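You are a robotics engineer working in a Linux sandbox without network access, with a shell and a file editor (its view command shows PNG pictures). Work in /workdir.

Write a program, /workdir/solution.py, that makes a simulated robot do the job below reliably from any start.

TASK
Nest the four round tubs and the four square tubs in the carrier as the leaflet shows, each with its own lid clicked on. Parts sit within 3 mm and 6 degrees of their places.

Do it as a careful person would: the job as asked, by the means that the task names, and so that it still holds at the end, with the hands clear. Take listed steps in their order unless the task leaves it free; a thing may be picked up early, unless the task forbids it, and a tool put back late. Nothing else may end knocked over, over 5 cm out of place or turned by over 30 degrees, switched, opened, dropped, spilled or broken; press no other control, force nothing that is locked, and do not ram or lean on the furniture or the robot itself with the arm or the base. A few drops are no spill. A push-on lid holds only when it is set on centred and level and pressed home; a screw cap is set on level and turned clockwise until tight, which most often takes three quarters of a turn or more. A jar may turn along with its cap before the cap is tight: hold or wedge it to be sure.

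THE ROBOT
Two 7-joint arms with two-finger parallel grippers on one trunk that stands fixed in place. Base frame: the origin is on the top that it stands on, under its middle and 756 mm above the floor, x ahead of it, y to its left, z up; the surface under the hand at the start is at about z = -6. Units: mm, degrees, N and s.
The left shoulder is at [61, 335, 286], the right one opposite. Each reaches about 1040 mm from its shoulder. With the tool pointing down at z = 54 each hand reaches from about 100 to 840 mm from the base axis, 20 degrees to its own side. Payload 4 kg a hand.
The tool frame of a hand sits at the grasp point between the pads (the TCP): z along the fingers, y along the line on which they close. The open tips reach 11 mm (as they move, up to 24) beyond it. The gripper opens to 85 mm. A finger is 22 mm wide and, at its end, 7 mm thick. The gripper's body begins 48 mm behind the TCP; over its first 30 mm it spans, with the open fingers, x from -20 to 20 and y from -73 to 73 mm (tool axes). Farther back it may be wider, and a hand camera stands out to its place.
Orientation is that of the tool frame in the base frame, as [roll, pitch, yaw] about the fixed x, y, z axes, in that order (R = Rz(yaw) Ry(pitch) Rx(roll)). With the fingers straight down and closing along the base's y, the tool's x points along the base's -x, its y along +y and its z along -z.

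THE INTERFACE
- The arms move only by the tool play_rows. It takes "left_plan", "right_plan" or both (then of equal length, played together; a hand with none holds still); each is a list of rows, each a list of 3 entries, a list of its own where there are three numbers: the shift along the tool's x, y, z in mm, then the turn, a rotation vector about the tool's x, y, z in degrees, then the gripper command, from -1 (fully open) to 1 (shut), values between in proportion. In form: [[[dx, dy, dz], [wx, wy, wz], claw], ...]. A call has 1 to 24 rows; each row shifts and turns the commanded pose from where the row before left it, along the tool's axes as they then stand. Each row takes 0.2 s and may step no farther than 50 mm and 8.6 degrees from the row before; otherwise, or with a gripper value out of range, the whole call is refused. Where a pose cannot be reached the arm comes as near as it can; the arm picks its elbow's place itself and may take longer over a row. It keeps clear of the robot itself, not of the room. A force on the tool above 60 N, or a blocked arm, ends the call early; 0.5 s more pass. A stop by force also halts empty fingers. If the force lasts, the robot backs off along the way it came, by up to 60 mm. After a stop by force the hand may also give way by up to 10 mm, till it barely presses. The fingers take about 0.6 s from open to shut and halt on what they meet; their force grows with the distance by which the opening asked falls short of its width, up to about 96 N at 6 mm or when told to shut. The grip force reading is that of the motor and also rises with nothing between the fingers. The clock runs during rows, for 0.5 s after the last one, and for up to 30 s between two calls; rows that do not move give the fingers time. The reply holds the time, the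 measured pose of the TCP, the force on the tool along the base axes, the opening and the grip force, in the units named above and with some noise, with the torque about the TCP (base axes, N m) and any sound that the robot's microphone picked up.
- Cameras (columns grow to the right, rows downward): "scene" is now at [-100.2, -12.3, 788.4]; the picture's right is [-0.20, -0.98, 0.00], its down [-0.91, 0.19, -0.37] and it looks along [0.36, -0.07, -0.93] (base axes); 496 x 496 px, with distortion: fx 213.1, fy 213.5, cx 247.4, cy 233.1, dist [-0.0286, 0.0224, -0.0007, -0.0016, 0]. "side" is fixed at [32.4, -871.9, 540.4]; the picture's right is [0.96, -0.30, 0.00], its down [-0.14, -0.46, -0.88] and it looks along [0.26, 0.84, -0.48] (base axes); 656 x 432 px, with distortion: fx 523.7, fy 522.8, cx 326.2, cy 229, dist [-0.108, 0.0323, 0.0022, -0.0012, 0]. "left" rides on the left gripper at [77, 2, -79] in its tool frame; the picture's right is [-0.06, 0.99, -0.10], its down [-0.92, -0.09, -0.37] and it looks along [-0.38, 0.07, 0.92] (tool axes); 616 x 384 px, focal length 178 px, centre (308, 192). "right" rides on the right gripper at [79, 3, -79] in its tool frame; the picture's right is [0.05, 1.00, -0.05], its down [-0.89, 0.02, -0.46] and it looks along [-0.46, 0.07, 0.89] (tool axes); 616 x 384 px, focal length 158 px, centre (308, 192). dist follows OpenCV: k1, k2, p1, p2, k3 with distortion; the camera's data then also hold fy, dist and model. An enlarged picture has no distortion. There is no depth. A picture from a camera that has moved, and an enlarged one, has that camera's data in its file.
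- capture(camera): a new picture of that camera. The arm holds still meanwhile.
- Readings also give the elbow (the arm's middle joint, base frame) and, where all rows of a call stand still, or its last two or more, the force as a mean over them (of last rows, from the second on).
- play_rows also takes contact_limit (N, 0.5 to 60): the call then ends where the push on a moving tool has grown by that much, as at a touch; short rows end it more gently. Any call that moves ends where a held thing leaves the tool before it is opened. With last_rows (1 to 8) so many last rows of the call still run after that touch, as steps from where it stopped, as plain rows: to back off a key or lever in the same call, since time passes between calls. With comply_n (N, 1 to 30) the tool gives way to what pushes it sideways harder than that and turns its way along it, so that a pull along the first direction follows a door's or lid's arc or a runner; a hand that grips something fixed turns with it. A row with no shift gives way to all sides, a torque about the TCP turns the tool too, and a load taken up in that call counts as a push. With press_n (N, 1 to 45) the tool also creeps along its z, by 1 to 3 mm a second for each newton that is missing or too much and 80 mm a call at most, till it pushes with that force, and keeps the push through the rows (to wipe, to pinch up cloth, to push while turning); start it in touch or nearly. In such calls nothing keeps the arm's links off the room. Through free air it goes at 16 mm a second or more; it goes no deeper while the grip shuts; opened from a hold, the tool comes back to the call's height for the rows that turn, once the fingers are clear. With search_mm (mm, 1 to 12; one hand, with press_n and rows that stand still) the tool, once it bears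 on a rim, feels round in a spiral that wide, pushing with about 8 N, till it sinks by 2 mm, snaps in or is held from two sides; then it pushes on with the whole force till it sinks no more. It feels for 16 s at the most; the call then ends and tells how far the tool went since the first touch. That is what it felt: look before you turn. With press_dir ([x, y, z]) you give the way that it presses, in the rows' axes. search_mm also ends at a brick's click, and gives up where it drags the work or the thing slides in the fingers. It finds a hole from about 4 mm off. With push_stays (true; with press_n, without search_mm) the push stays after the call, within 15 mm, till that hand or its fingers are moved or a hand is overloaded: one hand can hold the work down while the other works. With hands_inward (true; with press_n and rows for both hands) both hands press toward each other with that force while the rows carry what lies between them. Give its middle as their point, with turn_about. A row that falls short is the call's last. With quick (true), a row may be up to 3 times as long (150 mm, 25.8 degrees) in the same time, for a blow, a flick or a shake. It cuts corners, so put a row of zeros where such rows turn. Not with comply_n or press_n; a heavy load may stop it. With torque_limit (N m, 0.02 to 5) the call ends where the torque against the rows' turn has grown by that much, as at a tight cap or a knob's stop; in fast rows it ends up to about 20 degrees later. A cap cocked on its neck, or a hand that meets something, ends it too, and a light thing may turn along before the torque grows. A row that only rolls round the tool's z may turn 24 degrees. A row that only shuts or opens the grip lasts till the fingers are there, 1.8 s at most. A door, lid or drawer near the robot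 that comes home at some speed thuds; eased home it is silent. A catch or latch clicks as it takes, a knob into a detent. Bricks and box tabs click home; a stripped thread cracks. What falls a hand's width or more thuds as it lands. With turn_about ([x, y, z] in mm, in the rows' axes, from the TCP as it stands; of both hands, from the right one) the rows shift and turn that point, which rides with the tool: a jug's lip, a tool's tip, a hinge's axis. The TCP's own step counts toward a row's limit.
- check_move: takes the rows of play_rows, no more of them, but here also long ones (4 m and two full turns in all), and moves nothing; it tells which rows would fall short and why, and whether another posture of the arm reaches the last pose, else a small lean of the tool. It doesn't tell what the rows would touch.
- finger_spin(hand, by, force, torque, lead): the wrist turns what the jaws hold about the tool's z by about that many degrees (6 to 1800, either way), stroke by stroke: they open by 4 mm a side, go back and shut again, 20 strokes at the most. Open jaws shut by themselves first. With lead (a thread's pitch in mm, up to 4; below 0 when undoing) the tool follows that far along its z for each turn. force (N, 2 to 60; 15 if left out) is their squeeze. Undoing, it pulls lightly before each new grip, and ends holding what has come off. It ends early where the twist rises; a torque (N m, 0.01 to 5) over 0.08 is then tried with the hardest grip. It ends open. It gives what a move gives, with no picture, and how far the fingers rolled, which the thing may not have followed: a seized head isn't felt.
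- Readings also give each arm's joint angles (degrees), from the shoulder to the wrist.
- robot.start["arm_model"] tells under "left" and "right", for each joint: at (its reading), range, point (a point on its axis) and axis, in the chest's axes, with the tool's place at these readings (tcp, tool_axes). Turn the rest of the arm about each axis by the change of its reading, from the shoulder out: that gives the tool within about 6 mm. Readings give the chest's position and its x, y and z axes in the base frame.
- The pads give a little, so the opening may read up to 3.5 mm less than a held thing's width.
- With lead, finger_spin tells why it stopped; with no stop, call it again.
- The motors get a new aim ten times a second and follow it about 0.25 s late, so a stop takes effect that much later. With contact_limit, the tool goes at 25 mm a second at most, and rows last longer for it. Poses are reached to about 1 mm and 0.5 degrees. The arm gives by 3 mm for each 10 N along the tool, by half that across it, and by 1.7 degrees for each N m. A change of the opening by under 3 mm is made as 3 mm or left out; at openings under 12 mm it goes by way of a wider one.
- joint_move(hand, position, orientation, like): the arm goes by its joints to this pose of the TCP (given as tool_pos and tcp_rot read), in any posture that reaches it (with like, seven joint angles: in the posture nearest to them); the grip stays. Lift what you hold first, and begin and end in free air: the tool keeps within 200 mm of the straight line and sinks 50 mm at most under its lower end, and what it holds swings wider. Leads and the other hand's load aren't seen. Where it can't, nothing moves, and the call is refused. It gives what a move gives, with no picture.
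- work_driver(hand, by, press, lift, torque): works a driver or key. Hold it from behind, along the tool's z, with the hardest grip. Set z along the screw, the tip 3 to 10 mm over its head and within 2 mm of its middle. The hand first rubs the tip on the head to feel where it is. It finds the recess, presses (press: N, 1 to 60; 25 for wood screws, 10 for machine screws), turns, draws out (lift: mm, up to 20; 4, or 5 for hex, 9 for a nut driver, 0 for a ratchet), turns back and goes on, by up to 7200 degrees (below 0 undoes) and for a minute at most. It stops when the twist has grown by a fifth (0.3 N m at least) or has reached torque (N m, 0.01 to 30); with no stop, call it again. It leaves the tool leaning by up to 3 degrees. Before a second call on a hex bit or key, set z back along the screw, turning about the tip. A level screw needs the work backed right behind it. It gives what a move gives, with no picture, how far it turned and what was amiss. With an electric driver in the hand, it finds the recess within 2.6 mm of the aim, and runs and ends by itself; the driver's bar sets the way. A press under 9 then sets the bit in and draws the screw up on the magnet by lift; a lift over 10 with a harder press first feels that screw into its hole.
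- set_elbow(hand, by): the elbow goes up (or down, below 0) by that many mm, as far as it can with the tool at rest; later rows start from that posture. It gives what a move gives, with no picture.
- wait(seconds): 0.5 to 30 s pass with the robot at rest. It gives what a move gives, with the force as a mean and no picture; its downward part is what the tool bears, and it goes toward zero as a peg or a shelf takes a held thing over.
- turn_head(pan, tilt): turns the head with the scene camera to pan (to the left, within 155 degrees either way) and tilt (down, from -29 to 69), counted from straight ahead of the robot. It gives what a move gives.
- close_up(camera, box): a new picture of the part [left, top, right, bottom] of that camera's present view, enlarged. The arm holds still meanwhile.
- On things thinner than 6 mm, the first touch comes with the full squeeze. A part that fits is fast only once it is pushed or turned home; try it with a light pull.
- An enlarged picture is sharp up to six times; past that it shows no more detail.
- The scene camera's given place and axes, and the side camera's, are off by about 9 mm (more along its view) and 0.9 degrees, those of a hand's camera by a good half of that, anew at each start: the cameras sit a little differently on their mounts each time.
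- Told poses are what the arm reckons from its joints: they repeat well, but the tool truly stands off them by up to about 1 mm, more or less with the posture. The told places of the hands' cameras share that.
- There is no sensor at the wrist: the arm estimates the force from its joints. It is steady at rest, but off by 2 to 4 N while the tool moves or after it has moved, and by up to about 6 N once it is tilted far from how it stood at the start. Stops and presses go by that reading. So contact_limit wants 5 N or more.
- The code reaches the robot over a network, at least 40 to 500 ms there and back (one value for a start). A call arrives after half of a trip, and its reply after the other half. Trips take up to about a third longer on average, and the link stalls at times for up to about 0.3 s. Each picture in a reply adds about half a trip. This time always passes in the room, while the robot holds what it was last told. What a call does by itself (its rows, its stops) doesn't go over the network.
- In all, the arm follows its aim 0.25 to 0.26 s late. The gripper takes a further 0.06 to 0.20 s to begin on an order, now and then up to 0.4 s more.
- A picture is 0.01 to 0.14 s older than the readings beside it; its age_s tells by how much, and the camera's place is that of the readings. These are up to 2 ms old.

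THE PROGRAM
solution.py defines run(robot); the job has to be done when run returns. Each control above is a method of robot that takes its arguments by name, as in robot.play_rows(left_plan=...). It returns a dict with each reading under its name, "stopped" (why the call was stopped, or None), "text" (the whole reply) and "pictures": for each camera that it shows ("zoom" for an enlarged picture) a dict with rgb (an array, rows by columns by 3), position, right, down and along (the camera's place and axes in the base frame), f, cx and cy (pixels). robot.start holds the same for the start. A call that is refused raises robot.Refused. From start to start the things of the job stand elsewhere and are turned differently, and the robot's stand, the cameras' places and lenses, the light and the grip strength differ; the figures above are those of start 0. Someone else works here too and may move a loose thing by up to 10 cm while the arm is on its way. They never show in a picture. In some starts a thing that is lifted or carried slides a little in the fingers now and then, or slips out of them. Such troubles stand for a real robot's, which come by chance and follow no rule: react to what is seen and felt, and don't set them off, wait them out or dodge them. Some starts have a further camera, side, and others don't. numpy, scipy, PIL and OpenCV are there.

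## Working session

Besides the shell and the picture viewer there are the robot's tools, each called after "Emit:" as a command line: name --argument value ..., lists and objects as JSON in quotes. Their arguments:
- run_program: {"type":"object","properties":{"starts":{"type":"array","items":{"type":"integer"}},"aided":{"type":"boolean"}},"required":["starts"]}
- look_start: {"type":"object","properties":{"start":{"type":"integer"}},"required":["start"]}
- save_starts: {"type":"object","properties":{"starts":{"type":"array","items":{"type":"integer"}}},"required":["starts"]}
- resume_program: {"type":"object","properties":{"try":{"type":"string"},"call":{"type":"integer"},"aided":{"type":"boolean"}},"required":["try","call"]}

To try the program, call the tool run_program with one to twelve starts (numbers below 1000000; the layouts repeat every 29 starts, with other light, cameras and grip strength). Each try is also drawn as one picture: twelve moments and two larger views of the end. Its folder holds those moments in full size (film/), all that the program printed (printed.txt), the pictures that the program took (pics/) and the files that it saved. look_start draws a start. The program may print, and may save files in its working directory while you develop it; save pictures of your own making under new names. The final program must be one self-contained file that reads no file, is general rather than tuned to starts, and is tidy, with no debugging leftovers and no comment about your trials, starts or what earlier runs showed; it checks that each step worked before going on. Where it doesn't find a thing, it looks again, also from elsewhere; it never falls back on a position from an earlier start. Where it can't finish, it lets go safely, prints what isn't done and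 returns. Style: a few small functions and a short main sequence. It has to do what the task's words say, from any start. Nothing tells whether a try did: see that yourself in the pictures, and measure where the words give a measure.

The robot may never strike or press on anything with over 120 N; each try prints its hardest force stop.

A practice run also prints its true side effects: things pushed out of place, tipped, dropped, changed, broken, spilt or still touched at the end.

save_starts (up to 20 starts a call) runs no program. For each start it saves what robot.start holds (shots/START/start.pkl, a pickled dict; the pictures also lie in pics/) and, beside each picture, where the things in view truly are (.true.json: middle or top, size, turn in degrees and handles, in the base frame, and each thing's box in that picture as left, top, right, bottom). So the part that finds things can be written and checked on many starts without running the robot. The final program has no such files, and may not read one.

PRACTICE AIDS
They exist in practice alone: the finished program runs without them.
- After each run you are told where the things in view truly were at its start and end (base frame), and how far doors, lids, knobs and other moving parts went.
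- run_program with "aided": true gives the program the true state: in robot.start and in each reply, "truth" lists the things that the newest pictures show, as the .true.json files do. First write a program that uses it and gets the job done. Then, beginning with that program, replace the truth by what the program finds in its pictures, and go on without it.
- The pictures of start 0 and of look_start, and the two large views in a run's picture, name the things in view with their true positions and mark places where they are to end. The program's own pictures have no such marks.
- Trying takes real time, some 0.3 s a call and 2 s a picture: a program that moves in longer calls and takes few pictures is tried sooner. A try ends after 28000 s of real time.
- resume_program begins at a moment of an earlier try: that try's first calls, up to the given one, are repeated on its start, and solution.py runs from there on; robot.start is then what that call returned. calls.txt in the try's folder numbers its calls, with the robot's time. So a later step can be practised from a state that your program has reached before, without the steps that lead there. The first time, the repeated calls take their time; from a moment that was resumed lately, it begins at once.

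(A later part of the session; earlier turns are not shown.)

```bash
cd /workdir && ls -la . sol dev runs
```

```text
.:
total 56
drwxr-xr-x  9 agent agent  4096 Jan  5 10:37 .
drwxr-xr-x 22 root  root   4096 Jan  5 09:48 ..
drwxr-xr-x  2 agent agent  4096 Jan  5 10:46 dev
drwxr-xr-x  2 agent agent  4096 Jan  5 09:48 pics
drwxr-xr-x 16 agent agent  4096 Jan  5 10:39 runs
drwxr-xr-x 31 agent agent  4096 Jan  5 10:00 shots
drwxr-xr-x  2 agent agent  4096 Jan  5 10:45 sol
-rw-r--r--  1 agent agent 15169 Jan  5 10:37 solution.py
drwxr-xr-x  3 agent agent  4096 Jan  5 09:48 start0
drwxr-xr-x  2 agent agent  4096 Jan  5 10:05 view

dev:
total 36
drwxr-xr-x 2 agent agent 4096 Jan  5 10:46 .
drwxr-xr-x 9 agent agent 4096 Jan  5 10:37 ..
-rw-r--r-- 1 agent agent 1355 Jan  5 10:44 common.py
-rw-r--r-- 1 agent agent 2397 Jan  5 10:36 geo.py
-rw-r--r-- 1 agent agent 2801 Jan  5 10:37 hook.py
-rw-r--r-- 1 agent agent 3289 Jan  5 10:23 lib0.py
-rw-r--r-- 1 agent agent 1481 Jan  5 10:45 load.py
-rw-r--r-- 1 agent agent  265 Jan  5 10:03 mos.py
-rw-r--r-- 1 agent agent  399 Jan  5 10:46 rep.py

runs:
total 64
drwxr-xr-x 16 agent agent 4096 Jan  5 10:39 .
drwxr-xr-x  9 agent agent 4096 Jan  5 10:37 ..
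drwxr-xr-x  4 agent agent 4096 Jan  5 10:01 003_start6
drwxr-xr-x  4 agent agent 4096 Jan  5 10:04 004_start9
drwxr-xr-x  4 agent agent 4096 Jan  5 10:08 005_start9
drwxr-xr-x  4 agent agent 4096 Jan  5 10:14 006_start9
drwxr-xr-x  4 agent agent 4096 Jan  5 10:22 007_start9
drwxr-xr-x  4 agent agent 4096 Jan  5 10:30 008_start9
drwxr-xr-x  4 agent agent 4096 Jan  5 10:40 009_start0
drwxr-xr-x  4 agent agent 4096 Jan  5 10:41 009_start10
drwxr-xr-x  4 agent agent 4096 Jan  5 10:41 009_start13
drwxr-xr-x  4 agent agent 4096 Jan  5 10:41 009_start2
drwxr-xr-x  4 agent agent 4096 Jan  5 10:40 009_start20
drwxr-xr-x  4 agent agent 4096 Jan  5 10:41 009_start24
drwxr-xr-x  4 agent agent 4096 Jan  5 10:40 009_start5
drwxr-xr-x  4 agent agent 4096 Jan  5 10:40 009_start6

sol:
total 36
drwxr-xr-x 2 agent agent  4096 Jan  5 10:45 .
drwxr-xr-x 9 agent agent  4096 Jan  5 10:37 ..
-rw-r--r-- 1 agent agent  2106 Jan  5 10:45 a_base.py
-rw-r--r-- 1 agent agent  3716 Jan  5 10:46 a_parts.py
-rw-r--r-- 1 agent agent 10350 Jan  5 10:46 b_vision.py
-rw-r--r-- 1 agent agent  7174 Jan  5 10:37 c_arm.py
```

```bash
cd /workdir && cat sol/a_base.py sol/a_parts.py
```

```text
"""Nest two sets of four tubs in their carrier and click their lids on, in the leaflet's order.

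Tubs are held from the inside, since no finger fits between two nested walls; lids are held by
their knobs. Every place comes from fitting the parts' outlines to the hand cameras' pictures.
Units are mm, degrees and N. Poses are 4 x 4 matrices in the robot's base frame.
"""
import itertools
from typing import NamedTuple, Optional

import cv2
import numpy as np
from scipy.ndimage import gaussian_filter1d
from scipy.optimize import least_squares
from scipy.spatial.transform import Rotation

UP = np.array([0.0, 0.0, 1.0])


class Trouble(Exception):
    """A step did not work out."""


# ---------------------------------------------------------------- poses

def shift(x, y, z):
    pose = np.eye(4)
    pose[:3, 3] = x, y, z
    return pose


def turn(x=0.0, y=0.0, z=0.0):
    """The pose of a rotation vector."""
    pose = np.eye(4)
    pose[:3, :3] = cv2.Rodrigues(np.radians([x, y, z]))[0]
    return pose


def turn_of(pose):
    return Rotation.from_matrix(pose[:3, :3]).as_rotvec(degrees=True)


def inverse(pose):
    return np.linalg.inv(pose)


def apply(pose, points):
    return np.asarray(points) @ pose[:3, :3].T + pose[:3, 3]


def upright(x, y, z, yaw):
    return shift(x, y, z) @ turn(z=yaw)


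def at_height(pose, z):
    return shift(0, 0, z - pose[2, 3]) @ pose


def yaw_of(pose):
    return np.degrees(np.arctan2(pose[1, 0], pose[0, 0]))


def tilt_of(pose):
    return np.degrees(np.arccos(np.clip(pose[2, 2], -1, 1)))


def apart(a, b):
    """The level distance between two poses."""
    return np.linalg.norm(a[:2, 3] - b[:2, 3])


def wrap(angle, period=360.0):
    return (angle + period / 2) % period - period / 2


def unit(vector):
    return vector / (np.linalg.norm(vector, axis=-1, keepdims=True) + 1e-12)


def tool_pose(point, heading, lean=0.0, beyond=0.0):
    """Fingers down, camera toward `heading`, leaning about the jaws' line, with `point` that far beyond the TCP."""
    return upright(*point, heading) @ turn(x=180) @ turn(y=lean) @ shift(0, 0, -beyond)


# ---------------------------------------------------------------- the things of the job

SIZES = ("large", "medium", "small", "tiny")
HUES = (266, 178, 23, 45)


def outline(half_x, half_y, corner, count):
    """Points evenly spread round a rounded rectangle or circle, and their outward normals."""
    angles = np.concatenate([np.radians(90 * k + np.linspace(0, 90, 24)) for k in range(4)] + [[0]])
    normals = np.stack([np.cos(angles), np.sin(angles), 0 * angles], 1)
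    quadrants = np.repeat([[1, 1, 0], [-1, 1, 0], [-1, -1, 0], [1, -1, 0], [1, 1, 0]], [24, 24, 24, 24, 1], 0)
    points = quadrants * [half_x - corner, half_y - corner, 0] + corner * normals
    length = np.append(0, np.cumsum(np.linalg.norm(np.diff(points, axis=0), axis=1)))
    stops = (np.arange(count) + 0.5) / count * length[-1]
    points, normals = (np.stack([np.interp(stops, length, v) for v in a.T], 1) for a in (points, normals))
    return points, unit(normals)


def silhouette(top, normals, eye, drop, flare=0.0):
    """The outline of a wall that hangs from `top`: its foot where it faces the eye, else its top."""
    facing = np.sum((eye - top) * (normals * drop + UP * flare), axis=1, keepdims=True) > 0
    return top + facing * (normals * flare - UP * drop)


class Contour(NamedTuple):
    """A line on a thing: a narrow stripe, or an edge where brightness or colour ends along `normals`."""
    points: np.ndarray
    normals: np.ndarray
    hue: Optional[float] = None
    stripe: bool = False


class Thing:
    """Measures are nominal and go with `scale`. The origin is the middle of the foot."""
    scale = 1.0
    pose = None

    def contours_from(self, view, pose, count):
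        eye = apply(inverse(pose), view.pose[:3, 3]) / self.scale
        return self.contours(eye, count)


class Carrier(Thing):
    name, period, half, height, floor = "carrier", 360, 114.0, 24.0, 4.8

    def contours(self, eye, count):
        points, normals = outline(114, 57, 7.5, count)
        found = [Contour(points + self.height * UP, normals)]
        for middle, corner in ((-57, G['well']), (57, G['wc'])):
            points, normals = outline(G['well'], G['well'], corner, count // 2)
            found.append(Contour(silhouette(points + [middle, 0, G['cham']], -normals, eye, G['drop'], G['flare']), -normals))
        return found


class Part(Thing):
    def __init__(self, level, square, kind):
        self.level, self.square, self.hue = level, square, HUES[level]
        self.name = f"{SIZES[level]} {'square' if square else 'round'} {kind}"
        self.period = 90 if square else 0

    def ring(self, half, corner, count):
        return outline(half, half, corner if self.square else half, count)


class Tub(Part):
    floor = 3.0

    def __init__(self, level, square):
        super().__init__(level, square, "tub")
        self.half, self.height = 44.0 - 8 * level, 84.5 - 19.5 * level

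    def contours(self, eye, count):
        rim, normals = self.ring(self.half - G['rim'], G['tc'], count)
        band = rim + normals * (G['rim'] - G['band'])
        return [Contour(rim + self.height * UP, normals, None, True),
                Contour(band + (self.height - G['bz']) * UP, normals, self.hue, True)]


class Lid(Part):
    height = 21.7

    def __init__(self, level, square):
        super().__init__(level, square, "lid")
        self.half = 46.7 - 8 * level

    def contours(self, eye, count):
        points, normals = self.ring(self.half + G['lh'], G['lc'], count)
        return [Contour(silhouette(points + G['lz'] * UP, normals, eye, G['lz']), normals, self.hue)]


G = dict(well=43.5, wc=5.0, drop=17.2, flare=1.0, cham=22.0, rim=1.3, tc=4.0, band=0.1, bz=9.0, lh=0.0, lc=7.5, lz=9.5)
```

```bash
cd /workdir && cat sol/b_vision.py sol/c_arm.py
```

```text
# ---------------------------------------------------------------- pictures

def offset(values):
    """The pose of three shifts and a rotation vector."""
    return shift(*values[:3]) @ turn(*values[3:6])


class View:
    """A picture with its camera."""

    def __init__(self, picture, error=(0, 0, 0, 0, 0, 0)):
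        self.rgb = picture["rgb"]
        self.focal, self.centre = picture["f"], np.array([picture["cx"], picture["cy"]])
        self.size = np.array(self.rgb.shape[1::-1])
        self.told = shift(*picture["position"])
        self.told[:3, :3] = np.transpose([picture["right"], picture["down"], picture["along"]])
        self.pose = self.told @ offset(error)
        self.channels = {}

    def depth(self, points):
        return np.maximum((points - self.pose[:3, 3]) @ self.pose[:3, 2], 1.0)

    def project(self, points):
        across = (points - self.pose[:3, 3]) @ self.pose[:3, :2]
        return self.centre + self.focal * across / self.depth(points)[..., None]

    def box(self, centre, radius):
        """The part of the picture, in the picture's proportions, that shows a level disc."""
        angles = np.radians(np.arange(0, 360, 15))
        ring = np.stack([np.cos(angles), np.sin(angles), 0 * angles], 1)
        pixels = np.clip(self.project(centre + radius * ring), 0, self.size)
        low, high = pixels.min(0), pixels.max(0)
        half = self.size / 2 * max(1 / 6, *((high - low) / self.size))
        middle = np.clip((low + high) / 2, half, self.size - half)
        return [int(round(v)) for v in (*(middle - half), *(middle + half))]

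    def channel(self, hue):
        """Log brightness (no hue), or the amount of a hue once the colour cast is taken out."""
        if hue not in self.channels:
            rgb = cv2.GaussianBlur(self.rgb.astype(np.float32), (0, 0), 0.7)
            grey = rgb.mean(2)
            if hue is None:
                image = np.log(grey + 10)
            else:
                lit = rgb[grey >= np.percentile(grey, 40)][::7] + 1
                rgb = rgb / np.median(lit / lit.mean(1, keepdims=True), axis=0) / np.median(lit)
                angles = np.radians(np.array([0, 120, 240]) - hue)
                image = np.maximum(rgb @ np.cos(angles) - 0.7 * abs(rgb @ np.sin(angles)), -0.05)
            self.channels[hue] = image.astype(np.float32)
        return self.channels[hue]

    def sample(self, hue, points, blur):
        """A channel at a grid of points, blurred by so many mm; NaN outside the picture."""
        sigma = blur * self.focal / np.median(self.depth(points))
        image = cv2.GaussianBlur(self.channel(hue), (0, 0), min(sigma, 8))
        pixels = (self.project(points) - 0.5).astype(np.float32)
        return cv2.remap(image, pixels, None, cv2.INTER_LINEAR, borderValue=np.nan)


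def evidence(contour, contrast):
    """Contrast squashed to -1..1, so that a long faint line outweighs a short strong one."""
    usual = (0.03 if contour.stripe else 0.15) if contour.hue is None else (0.02 if contour.stripe else 0.08)
    contrast = np.nan_to_num(contrast)
    return np.maximum(contrast / (abs(contrast) + usual), 0 if contour.stripe else -0.3)


def contrast_maps(view, contour, grid, cell):
    """For 24 directions, how much each cell of a level grid looks like the contour."""
    image = view.sample(contour.hue, grid, max(0.5, 0.5 * cell))
    pixel = np.median(view.depth(grid)) / view.focal
    gap = max(2.2, 1.6 * cell, 2 * pixel) / cell
    beside = [cv2.warpAffine(image, np.array([[1, 0, -gap * np.cos(a)], [0, 1, -gap * np.sin(a)]]),
                             image.shape[::-1], borderValue=np.nan) for a in np.radians(np.arange(0, 360, 15))]
    if contour.stripe:
        return 2 * [evidence(contour, image - np.maximum(beside[k], beside[k - 12])) for k in range(12)]
    return [evidence(contour, beside[k - 12] - beside[k]) for k in range(24)]


def search(views, thing, guess, radius, cell=1.0, swing=180.0):
    """The upright pose at the guess's height and within `radius` of it that the views support best, and its score."""
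    step = np.degrees(1.8 * cell / thing.half)
    steps = int(min(swing, thing.period / 2) / step + 0.5)
    yaws = yaw_of(guess) + step * np.arange(-steps, steps + 1)
    inner, border = int(radius / cell), int(1.45 * thing.half * thing.scale / cell) + 4
    ticks = cell * np.arange(-inner - border, inner + border + 1)
    grid = np.stack(np.meshgrid(ticks, ticks, [0.0]), -1)[:, :, 0] + guess[:3, 3]
    size = 2 * inner + 1
    scores, votes = np.zeros((len(yaws), size, size), np.float32), 0
    for view in views:
        for contour in thing.contours_from(view, guess, 48):
            maps = contrast_maps(view, contour, grid + contour.points[:, 2].mean() * thing.scale * UP, cell)
            votes += len(contour.points)
            for score, yaw in zip(scores, yaws):
                cells = np.rint(apply(turn(z=yaw), contour.points) * thing.scale / cell).astype(int) + border
                ways = np.rint((np.degrees(np.arctan2(contour.normals[:, 1], contour.normals[:, 0])) + yaw) / 15)
                for (column, row, _), way in zip(cells, ways.astype(int) % 24):
                    score += maps[way][row:row + size, column:column + size]
    best, row, column = np.unravel_index(scores.argmax(), scores.shape)
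    return upright(*grid[row + border, column + border], yaws[best]), scores.max() / votes


def search_any_size(view, thing, guess, *limits):
    """Like `search`, for a thing whose apparent size is in doubt: it is tried nearer and farther."""
    sight = view.pose[:3, 3] - guess[:3, 3]
    return max((search([view], thing, shift(*sight * share) @ guess, *limits) for share in np.arange(-0.15, 0.16, 0.03)),
               key=lambda found: found[1])


class Sighting:
    """Where one view shows a thing's contours, looked for within `reach` of where a pose puts them."""

    def __init__(self, view, thing, pose, reach):
        self.view, self.thing = view, thing
        found = [self.trace(contour, pose, reach) for contour in thing.contours_from(view, pose, 120)]
        self.points, self.pixels, self.across, self.weights = (np.concatenate(a) for a in zip(*found))

    def trace(self, contour, pose, reach):
        view, points = self.view, apply(pose, contour.points * self.thing.scale)
        pixels = view.project(points)
        outward, along = (view.project(points + v @ pose[:3, :3].T) - pixels
                          for v in (contour.normals, np.cross(UP, contour.normals)))
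        across = unit(along[:, ::-1] * [1, -1])
        across *= np.sign(np.sum(across * outward, axis=1, keepdims=True))
        per_mm = (view.focal / view.depth(points))[:, None]
        offsets = np.arange(-reach - 3, reach + 3.01, 0.1)
        lines = pixels[:, None] + (across * per_mm)[:, None] * offsets[:, None]
        profile = np.mean([cv2.remap(view.channel(contour.hue), (lines + t * along[:, None] - 0.5).astype(np.float32),
                                     None, cv2.INTER_LINEAR, borderValue=np.nan) for t in (-1, -0.5, 0, 0.5, 1)], 0)
        if contour.stripe:
            contrast = -200 * gaussian_filter1d(profile, 10, order=2, truncate=5, mode="nearest")
        else:
            sigma = max(4.0, 1.5 * reach)
            contrast = -3.5 * sigma * gaussian_filter1d(profile, sigma, order=1, mode="nearest")
        contrast = np.nan_to_num(contrast[:, 30:-30])
        peaks = (contrast > np.roll(contrast, 1, 1)) & (contrast >= np.roll(contrast, -1, 1))
        peaks[:, [0, -1]] = False
        strength = np.maximum(evidence(contour, contrast), 0) * peaks
        best = (strength * (1 - 0.5 * (offsets[30:-30] / reach) ** 2)).argmax(1)
        rows = np.arange(len(best))
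        return contour.points, lines[rows, best + 30], across / per_mm, strength[rows, best]

    def gaps(self, pose):
        pixels = self.view.project(apply(pose, self.points * self.thing.scale))
        return np.sum((pixels - self.pixels) * self.across, axis=1)

    def misfit(self, pose, tolerance):
        """Residuals for least squares, in which far-off points count little."""
        gaps = self.gaps(pose) / tolerance
        return self.weights * np.sign(gaps) * np.sqrt(np.log1p(gaps ** 2))

    def support(self, pose):
        return np.mean(self.weights * (abs(self.gaps(pose)) < 0.6))


ON_A_LEVEL = (20, 20, 0.01, 0.01, 0.01, 20)


def refine(views, thing, guess, leeway=ON_A_LEVEL, reaches=(2.0, 1.2)):
    """The pose that fits the contours best, and its support. `leeway` is the guess's doubt in each of its six ways."""
    values = np.zeros(6)
    leeway = np.array(leeway, float) * [1, 1, 1, 1, 1, 1 if thing.period else 0]
    for reach in reaches:
        sightings = [Sighting(view, thing, guess @ offset(values * leeway), reach) for view in views]

        def misfit(trial):
            pose = guess @ offset(trial * leeway)
            return np.concatenate([s.misfit(pose, reach / 4) for s in sightings] + [trial])
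        values = least_squares(misfit, values, method="lm", max_nfev=150, ftol=1e-4).x
    pose = guess @ offset(values * leeway)
    return pose, np.mean([s.support(pose) for s in sightings])


def calibrate(views, carrier, leeway):
    """From views of the carrier, how a hand camera sits off its told place. Also corrects the carrier's pose and scale."""
    guess, scale, values = carrier.pose, carrier.scale, np.zeros(13)
    doubt = np.concatenate([[6, 6, 10, 0.6, 0.6, 0.6], leeway])

    def adopt(trial):
        trial = trial * doubt
        for view in views:
            view.pose = view.told @ offset(trial)
        carrier.pose, carrier.scale = guess @ offset(trial[6:]), scale + trial[12]

    def misfit(trial):
        adopt(trial)
        return np.concatenate([s.misfit(carrier.pose, tolerance) for s in sightings] + [trial])

    starts = [refine([view], carrier, search_any_size(view, carrier, guess, 40, 3.0, 8)[0],
                     (20, 20, 20, 1, 1, 5), (5, 2))[0] for view in views]
    for tolerance in (3.0, 0.6, 0.3):
        sightings = [Sighting(view, carrier, start, 1.5) for view, start in zip(views, starts)]
        values = least_squares(misfit, values, method="lm", max_nfev=400, ftol=1e-5).x
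        adopt(values)
        starts = [carrier.pose] * len(views)
    return (values * doubt)[:6], np.mean([s.support(carrier.pose) for s in sightings])


# ---------------------------------------------------------------- arms

def tip_beyond(opening):
    """How far the finger tips reach beyond the TCP: they swing on links of 57.5 mm."""
    return np.sqrt(57.5 ** 2 - (opening / 2 - 5.5) ** 2) - 33.0


class Arm:
    def __init__(self, robot, name):
        self.robot, self.name = robot, name
        model = robot.start["arm_model"][name]
        joints = np.array(model["point"])
        self.shoulder = np.append(joints[0, :2], joints[1, 2]) + robot.start["chest position"]
        self.upper_arm = np.linalg.norm(joints[3] - joints[1])
        self.forearm = np.linalg.norm(joints[5] - joints[3])
        self.hand = np.linalg.norm(model["tcp"] - joints[5])
        self.read(robot.start)
        self.opening = min(self.width, 85.0)
        picture = robot.capture(camera=name)["pictures"][name]
        self.lens = View(picture)
        self.told_mount = inverse(self.pose) @ self.lens.told
        self.camera_error = np.zeros(6)

    def read(self, reply):
        self.pose = shift(*reply[self.name + "_tool_pos"])
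        self.pose[:3, :3] = Rotation.from_euler("xyz", reply[self.name + "_tcp_rot"], degrees=True).as_matrix()
        self.width = reply[self.name + "_gripper_width"]
        self.force = np.array(reply[self.name + "_wrist_force"])
        self.elbow = np.array(reply[self.name + "_elbow"])

    # what the arm can reach

    def wrist(self, pose):
        return pose[:3, 3] - self.hand * pose[:3, 2] - self.shoulder

    def forearm_in_tool(self, pose):
        """The forearm's direction in the tool's axes, with the elbow up."""
        wrist = self.wrist(pose)
        span = np.linalg.norm(wrist)
        along = np.clip((span ** 2 + self.forearm ** 2 - self.upper_arm ** 2) / (2 * span * self.forearm), -1, 1)
        upward = unit(UP - wrist * wrist[2] / span ** 2)
        return (along * wrist / span - np.sqrt(1 - along ** 2) * upward) @ pose[:3, :3]

    def twist(self, pose):
        forearm = self.forearm_in_tool(pose)
        return np.degrees(np.arctan2(forearm[1], forearm[0]))

    def reaches(self, pose, spare=0.0):
        span = np.linalg.norm(self.wrist(pose))
        bend = np.degrees(np.arccos(self.forearm_in_tool(pose)[2]))
        return (248 + spare < span < 729 - spare and 8 < bend < 114
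                and abs(self.twist(pose)) < 165 - 3 * spare)

    def within_reach(self, pose):
        """The pose, shifted level toward or away from the shoulder as far as the arm needs it."""
        wrist = self.wrist(pose)
        radius = np.linalg.norm(wrist[:2])
        least = np.sqrt(max(250 ** 2 - wrist[2] ** 2, 200 ** 2))
        most = np.sqrt(728 ** 2 - wrist[2] ** 2)
        return shift(*wrist[:2] * (np.clip(radius, least, most) / radius - 1), 0) @ pose

    # moving

    def play(self, steps, **options):
        """Plays steps (poses, each in the frame of the one before) and gives the last reply."""
        claw = float(np.clip(1 - self.opening / 42.5, -1, 1))
        rows = [[step[:3, 3].tolist(), turn_of(step).tolist(), claw] for step in steps]
        for first in range(0, len(rows), 24):
            reply = self.robot.play_rows(**{self.name + "_plan": rows[first:first + 24]}, **options)
            self.read(reply)
            if reply["stopped"]:
                break
        return reply

    def follow(self, path, **options):
        path = [self.pose] + list(path)
        return self.play([inverse(a) @ b for a, b in zip(path, path[1:])], **options)

    def line(self, goal, step=40.0, **options):
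        rotation = turn_of(inverse(self.pose) @ goal)
        way = goal[:3, 3] - self.pose[:3, 3]
        count = int(max(np.linalg.norm(way) / step, np.linalg.norm(rotation) / 8)) + 1
        shares = np.arange(1, count + 1) / count
        return self.follow([shift(*way * t) @ self.pose @ turn(*rotation * t) for t in shares], **options)

    def miss(self, goal):
        """How far the tool is from a pose; a degree counts as a millimetre."""
        error = inverse(self.pose) @ goal
        return max(np.linalg.norm(error[:3, 3]), np.linalg.norm(turn_of(error)))

    def settle(self, goal, within=0.5):
        for _ in range(4):
            if self.miss(goal) > within:
                self.line(goal)
        if self.miss(goal) > within + 1.5:
            raise Trouble(f"the {self.name} hand does not get to its place")

    def route(self, goal, swing, count):
        """Poses on the way to a goal, with the tool swinging that far about the vertical."""
        way = goal[:3, 3] - self.pose[:3, 3]
        start = shift(*-self.pose[:3, 3]) @ self.pose
        lean = turn_of(inverse(turn(z=swing) @ start) @ goal)
        path = []
        for t in np.arange(1, count + 1) / count:
            t -= 0.06 * np.sin(2 * np.pi * t)
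            place = self.pose[:3, 3] + way * t
            outward = (place - self.shoulder) * [1, 1, 0]
            place = place + unit(outward) * max(0.0, 200 - np.linalg.norm(outward)) * np.sin(np.pi * t)
            path.append(self.within_reach(upright(*place, swing * t) @ start @ turn(*lean * t)))
        return path

    def swing_to(self, goal):
        """Of the two ways round to the goal's heading, the one that keeps the wrist off its stop."""
        forearm = (self.wrist(self.pose) + self.shoulder - self.elbow) @ self.pose[:3, :3]
        now = np.degrees(np.arctan2(forearm[1], forearm[0]))
        short = wrap(yaw_of(goal) - yaw_of(self.pose))

        def strain(swing):
            twists = [now] + [self.twist(pose) for pose in self.route(goal, swing, 12)]
            return abs(np.unwrap(twists, period=360)[-1])
        return min((short, short - 360, short + 360), key=strain)

    def travel(self, goal, floor):
        """Goes to a pose through free air, crossing with the TCP no lower than `floor`."""
        if self.pose[2, 3] < floor - 3:
            self.line(self.within_reach(at_height(self.pose, floor)))
        over = at_height(goal, max(floor, goal[2, 3]))
        swing = self.swing_to(over)
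        for count in range(1, 200):
            path = self.route(over, swing, count)
            steps = [inverse(a) @ b for a, b in zip([self.pose] + path, path)]
            if all(np.linalg.norm(s[:3, 3]) < 45 and np.linalg.norm(turn_of(s)) < 8.4 for s in steps):
                break
        stopped = self.play(steps)["stopped"]
        if stopped:
            raise Trouble(f"the {self.name} hand was {stopped}")
        self.settle(goal, within=4.0)

    def jaws(self, opening):
        self.opening = max(opening, 0.0)
        return self.play([np.eye(4)])

    # looking

    @property
    def mount(self):
        return self.told_mount @ offset(self.camera_error)

    def look(self, centre=None, radius=0.0):
        """A picture of the hand camera, enlarged to a ball about `centre` if one is given."""
        if centre is None:
            return View(self.robot.capture(camera=self.name)["pictures"][self.name], self.camera_error)
        self.lens.pose = self.pose @ self.mount
        reply = self.robot.close_up(camera=self.name, box=self.lens.box(centre, radius))
        return View(reply["pictures"]["zoom"], self.camera_error)
```

```bash
cd /workdir && cat dev/hook.py dev/common.py dev/load.py dev/rep.py dev/mos.py
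```

```text
# ================= development recorder (never part of the final program)
import pickle as _pickle, time as _time, traceback as _tb, sys as _sys
class _Rec:
    def __init__(s,robot):
        s._r=robot; s.start=robot.start; s.Refused=robot.Refused; s.shots=[]; s.last=dict(robot.start); s.truth={t['name']:t for t in robot.start.get('truth',[])}; s.n=0; s.log=open('moves.txt','w')
    def __getattr__(s,name):
        f=getattr(s._r,name)
        def call(**k):
            r=f(**k); s.n+=1
            st=[]; fr=_sys._getframe(1); part=None
            while fr and fr.f_code.co_name!='run':
                st.append(fr.f_code.co_name)
                if part is None and hasattr(fr.f_locals.get('part'),'name'): part=fr.f_locals['part'].name
                fr=fr.f_back
            if 'truth' in r: s.truth.update({t['name']:t for t in r['truth']})
            if 'time_s' in r:
                s.last=r
                h=k.get('hand') or ('left' if 'left_plan' in k else 'right')
                extra=[l for l in r['text'].split('\n') if not l.startswith(('left_','right_','chest','head','time','left joints','right joints'))]
                extra=[e.replace("the force on the tool changed by as much as was asked; the commanded pose now lies on the row's line, as far along as the tool got",'CONTACT') for e in extra]
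                t=s.truth.get(part)
                line=f"{s.n} {r['time_s']} {h[0]} {'<'.join(x for x in st if x not in('play','follow'))[:50]} {r[h+'_tool_pos']} {r[h+'_tcp_rot']} F{r[h+'_wrist_force']} w{r[h+'_gripper_width']} ez{r[h+'_elbow'][2]:.0f} q7 {r[h+'_joint angles'][6]:.0f} {(t['centre'],t['yaw'],t['tilt']) if t else ''} {extra or ''}".replace(', ',',').replace('.0,',',')
                print(line,file=s.log,flush=True)
                if any('CONTACT' not in e and e!='heard: snap' and 'mean' not in e for e in extra): print('!',line)
            for key,p in r.get('pictures',{}).items():
                q={a:b for a,b in p.items() if a!='rgb'}; q['png']=cv2.imencode('.png',p['rgb'])[1]; h=k.get('camera'); q['hand']=h; q['call']=s.n; q['stack']=st; q['part']=part
                if h in('left','right'): q['tp']=s.last[h+'_tool_pos']; q['trot']=s.last[h+'_tcp_rot']; q['width']=s.last[h+'_gripper_width']
                q['truth']=dict(s.truth); q['error']=getattr(_sys._getframe(1).f_locals.get('self'),'camera_error',np.zeros(6)).copy()
                s.shots.append(q)
            return r
        return call
_run=run
def run(robot):
    global _R
    _R=_Rec(robot); t0=_time.time(); c0=_time.process_time()
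    try: _run(_R)
    except Exception: print(_tb.format_exc()); raise
    finally:
        _pickle.dump(_R.shots,open('shots.pkl','wb')); print('real %.0f cpu %.0f pics %d'%(_time.time()-t0,_time.process_time()-c0,len(_R.shots)))
import pickle, json, glob, numpy as np, cv2
def start(s): return pickle.load(open(f'/workdir/shots/{s}/start.pkl','rb'))
def truth(s):
    T={}
    for f in glob.glob(f'/workdir/shots/{s}/pics/*.true.json'):
        for t in json.load(open(f))['things']: T[t['name']]=t
    return T
def save(name,rgb): cv2.imwrite('/workdir/view/'+name, cv2.cvtColor(np.ascontiguousarray(rgb),cv2.COLOR_RGB2BGR))
def mosaic(ims,cols):
    h=max(i.shape[0] for i in ims); w=max(i.shape[1] for i in ims)
    rows=(len(ims)+cols-1)//cols
    M=np.zeros((rows*h,cols*w,3),np.uint8)
    for k,i in enumerate(ims):
        M[(k//cols)*h:(k//cols)*h+i.shape[0],(k%cols)*w:(k%cols)*w+i.shape[1]]=i
    return M
def proj(pic,P):
    d=np.asarray(P,float)-pic['position']; z=d@pic['along']
    return np.stack([pic['cx']+pic['f']*(d@pic['right'])/z, pic['cy']+pic['f']*(d@pic['down'])/z],-1)
def ortho(pic,c,z,yaw,hw,hh,res):
    u,v=np.meshgrid(np.arange(-hw,hw,1/res),np.arange(-hh,hh,1/res))
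    a=np.radians(yaw)
    P=np.stack([c[0]+u*np.cos(a)+v*np.sin(a),c[1]+u*np.sin(a)-v*np.cos(a),u*0+z],-1)
    m=proj(pic,P).astype(np.float32)
    return cv2.remap(pic['rgb'],m[...,0]-.5,m[...,1]-.5,cv2.INTER_CUBIC)
def shots(run):
    S=pickle.load(open(f'/workdir/runs/{run}/shots.pkl','rb'))
    for q in S:
        if 'png' in q: q['rgb']=cv2.imdecode(q.pop('png'),1)
    return S
import sys,glob; sys.path.insert(0,'/workdir/dev')
from common import *
for _f in sorted(glob.glob('/workdir/sol/*.py')): exec(compile(open(_f).read(),_f,'exec'))
np.set_printoptions(precision=2,suppress=True,linewidth=200)
def make(name,scale=1):
    if 'carrier' in name: t=Carrier()
    else:
        a,b,c=name.split(); t=(Tub if c=='tub' else Lid)(SIZES.index(a),b=='square')
    t.scale=scale; return t
def tpose(t,th): return upright(*t['centre'][:2],(t['centre'][2]+sum(t['foot_top_z']))/3-th.height*th.scale/2,t['yaw'])
def draw(v,th,pose,sc=1.5,sight=True,gain=1.3):
    im=cv2.resize(np.clip(v.rgb*gain,0,255).astype(np.uint8),None,fx=sc,fy=sc,interpolation=cv2.INTER_CUBIC)
    s=Sighting(v,th,pose,1.5)
    for p,q,w in zip(v.project(apply(pose,s.points*th.scale)),s.pixels,s.weights):
        if abs(p).max()<5000:
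            cv2.circle(im,tuple((p*sc).astype(int)),1 if sc>1 else 0,(255,0,0),-1)
            if w>.1 and sight: cv2.circle(im,tuple((q*sc).astype(int)),0,(0,255,0),-1)
    return im
def geofit(ALL,keys,its=3):
  for it in range(its):
    SS=[Sighting(v,C,C.pose,1.5) for v,C in ALL]
    def f(x):
        G.update(zip(keys,x)); out=[]
        for s in SS:
            s.points=np.concatenate([c.points for c in s.thing.contours_from(s.view,s.thing.pose,120)]); out.append(s.misfit(s.thing.pose,.3))
        return np.concatenate(out)
    r=least_squares(f,[G[k] for k in keys]); f(r.x); print(keys,r.x,np.mean([s.support(s.thing.pose) for s in SS]))
def rep(path,*pairs):
    p='/workdir/sol/'+path; s=open(p).read()
    for a,b in zip(pairs[::2],pairs[1::2]):
        assert s.count(a)==1,(s.count(a),a); s=s.replace(a,b)
    open(p,'w').write(s)
def cut(path,a,b,new):
    p='/workdir/sol/'+path; s=open(p).read(); assert s.count(a)==1,(s.count(a),a)
    i=s.index(a); j=s.index(b,i+len(a)) if b else len(s)
    open(p,'w').write(s[:i]+new+s[j:])
import sys; sys.path.insert(0,'/workdir/dev')
from common import *
out,cols,sc=sys.argv[1],int(sys.argv[2]),float(sys.argv[3])
ims=[cv2.resize(cv2.imread(f)[:,:,::-1],None,fx=sc,fy=sc,interpolation=cv2.INTER_CUBIC) for f in sys.argv[4:]]
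save(out,mosaic(ims,cols))
```

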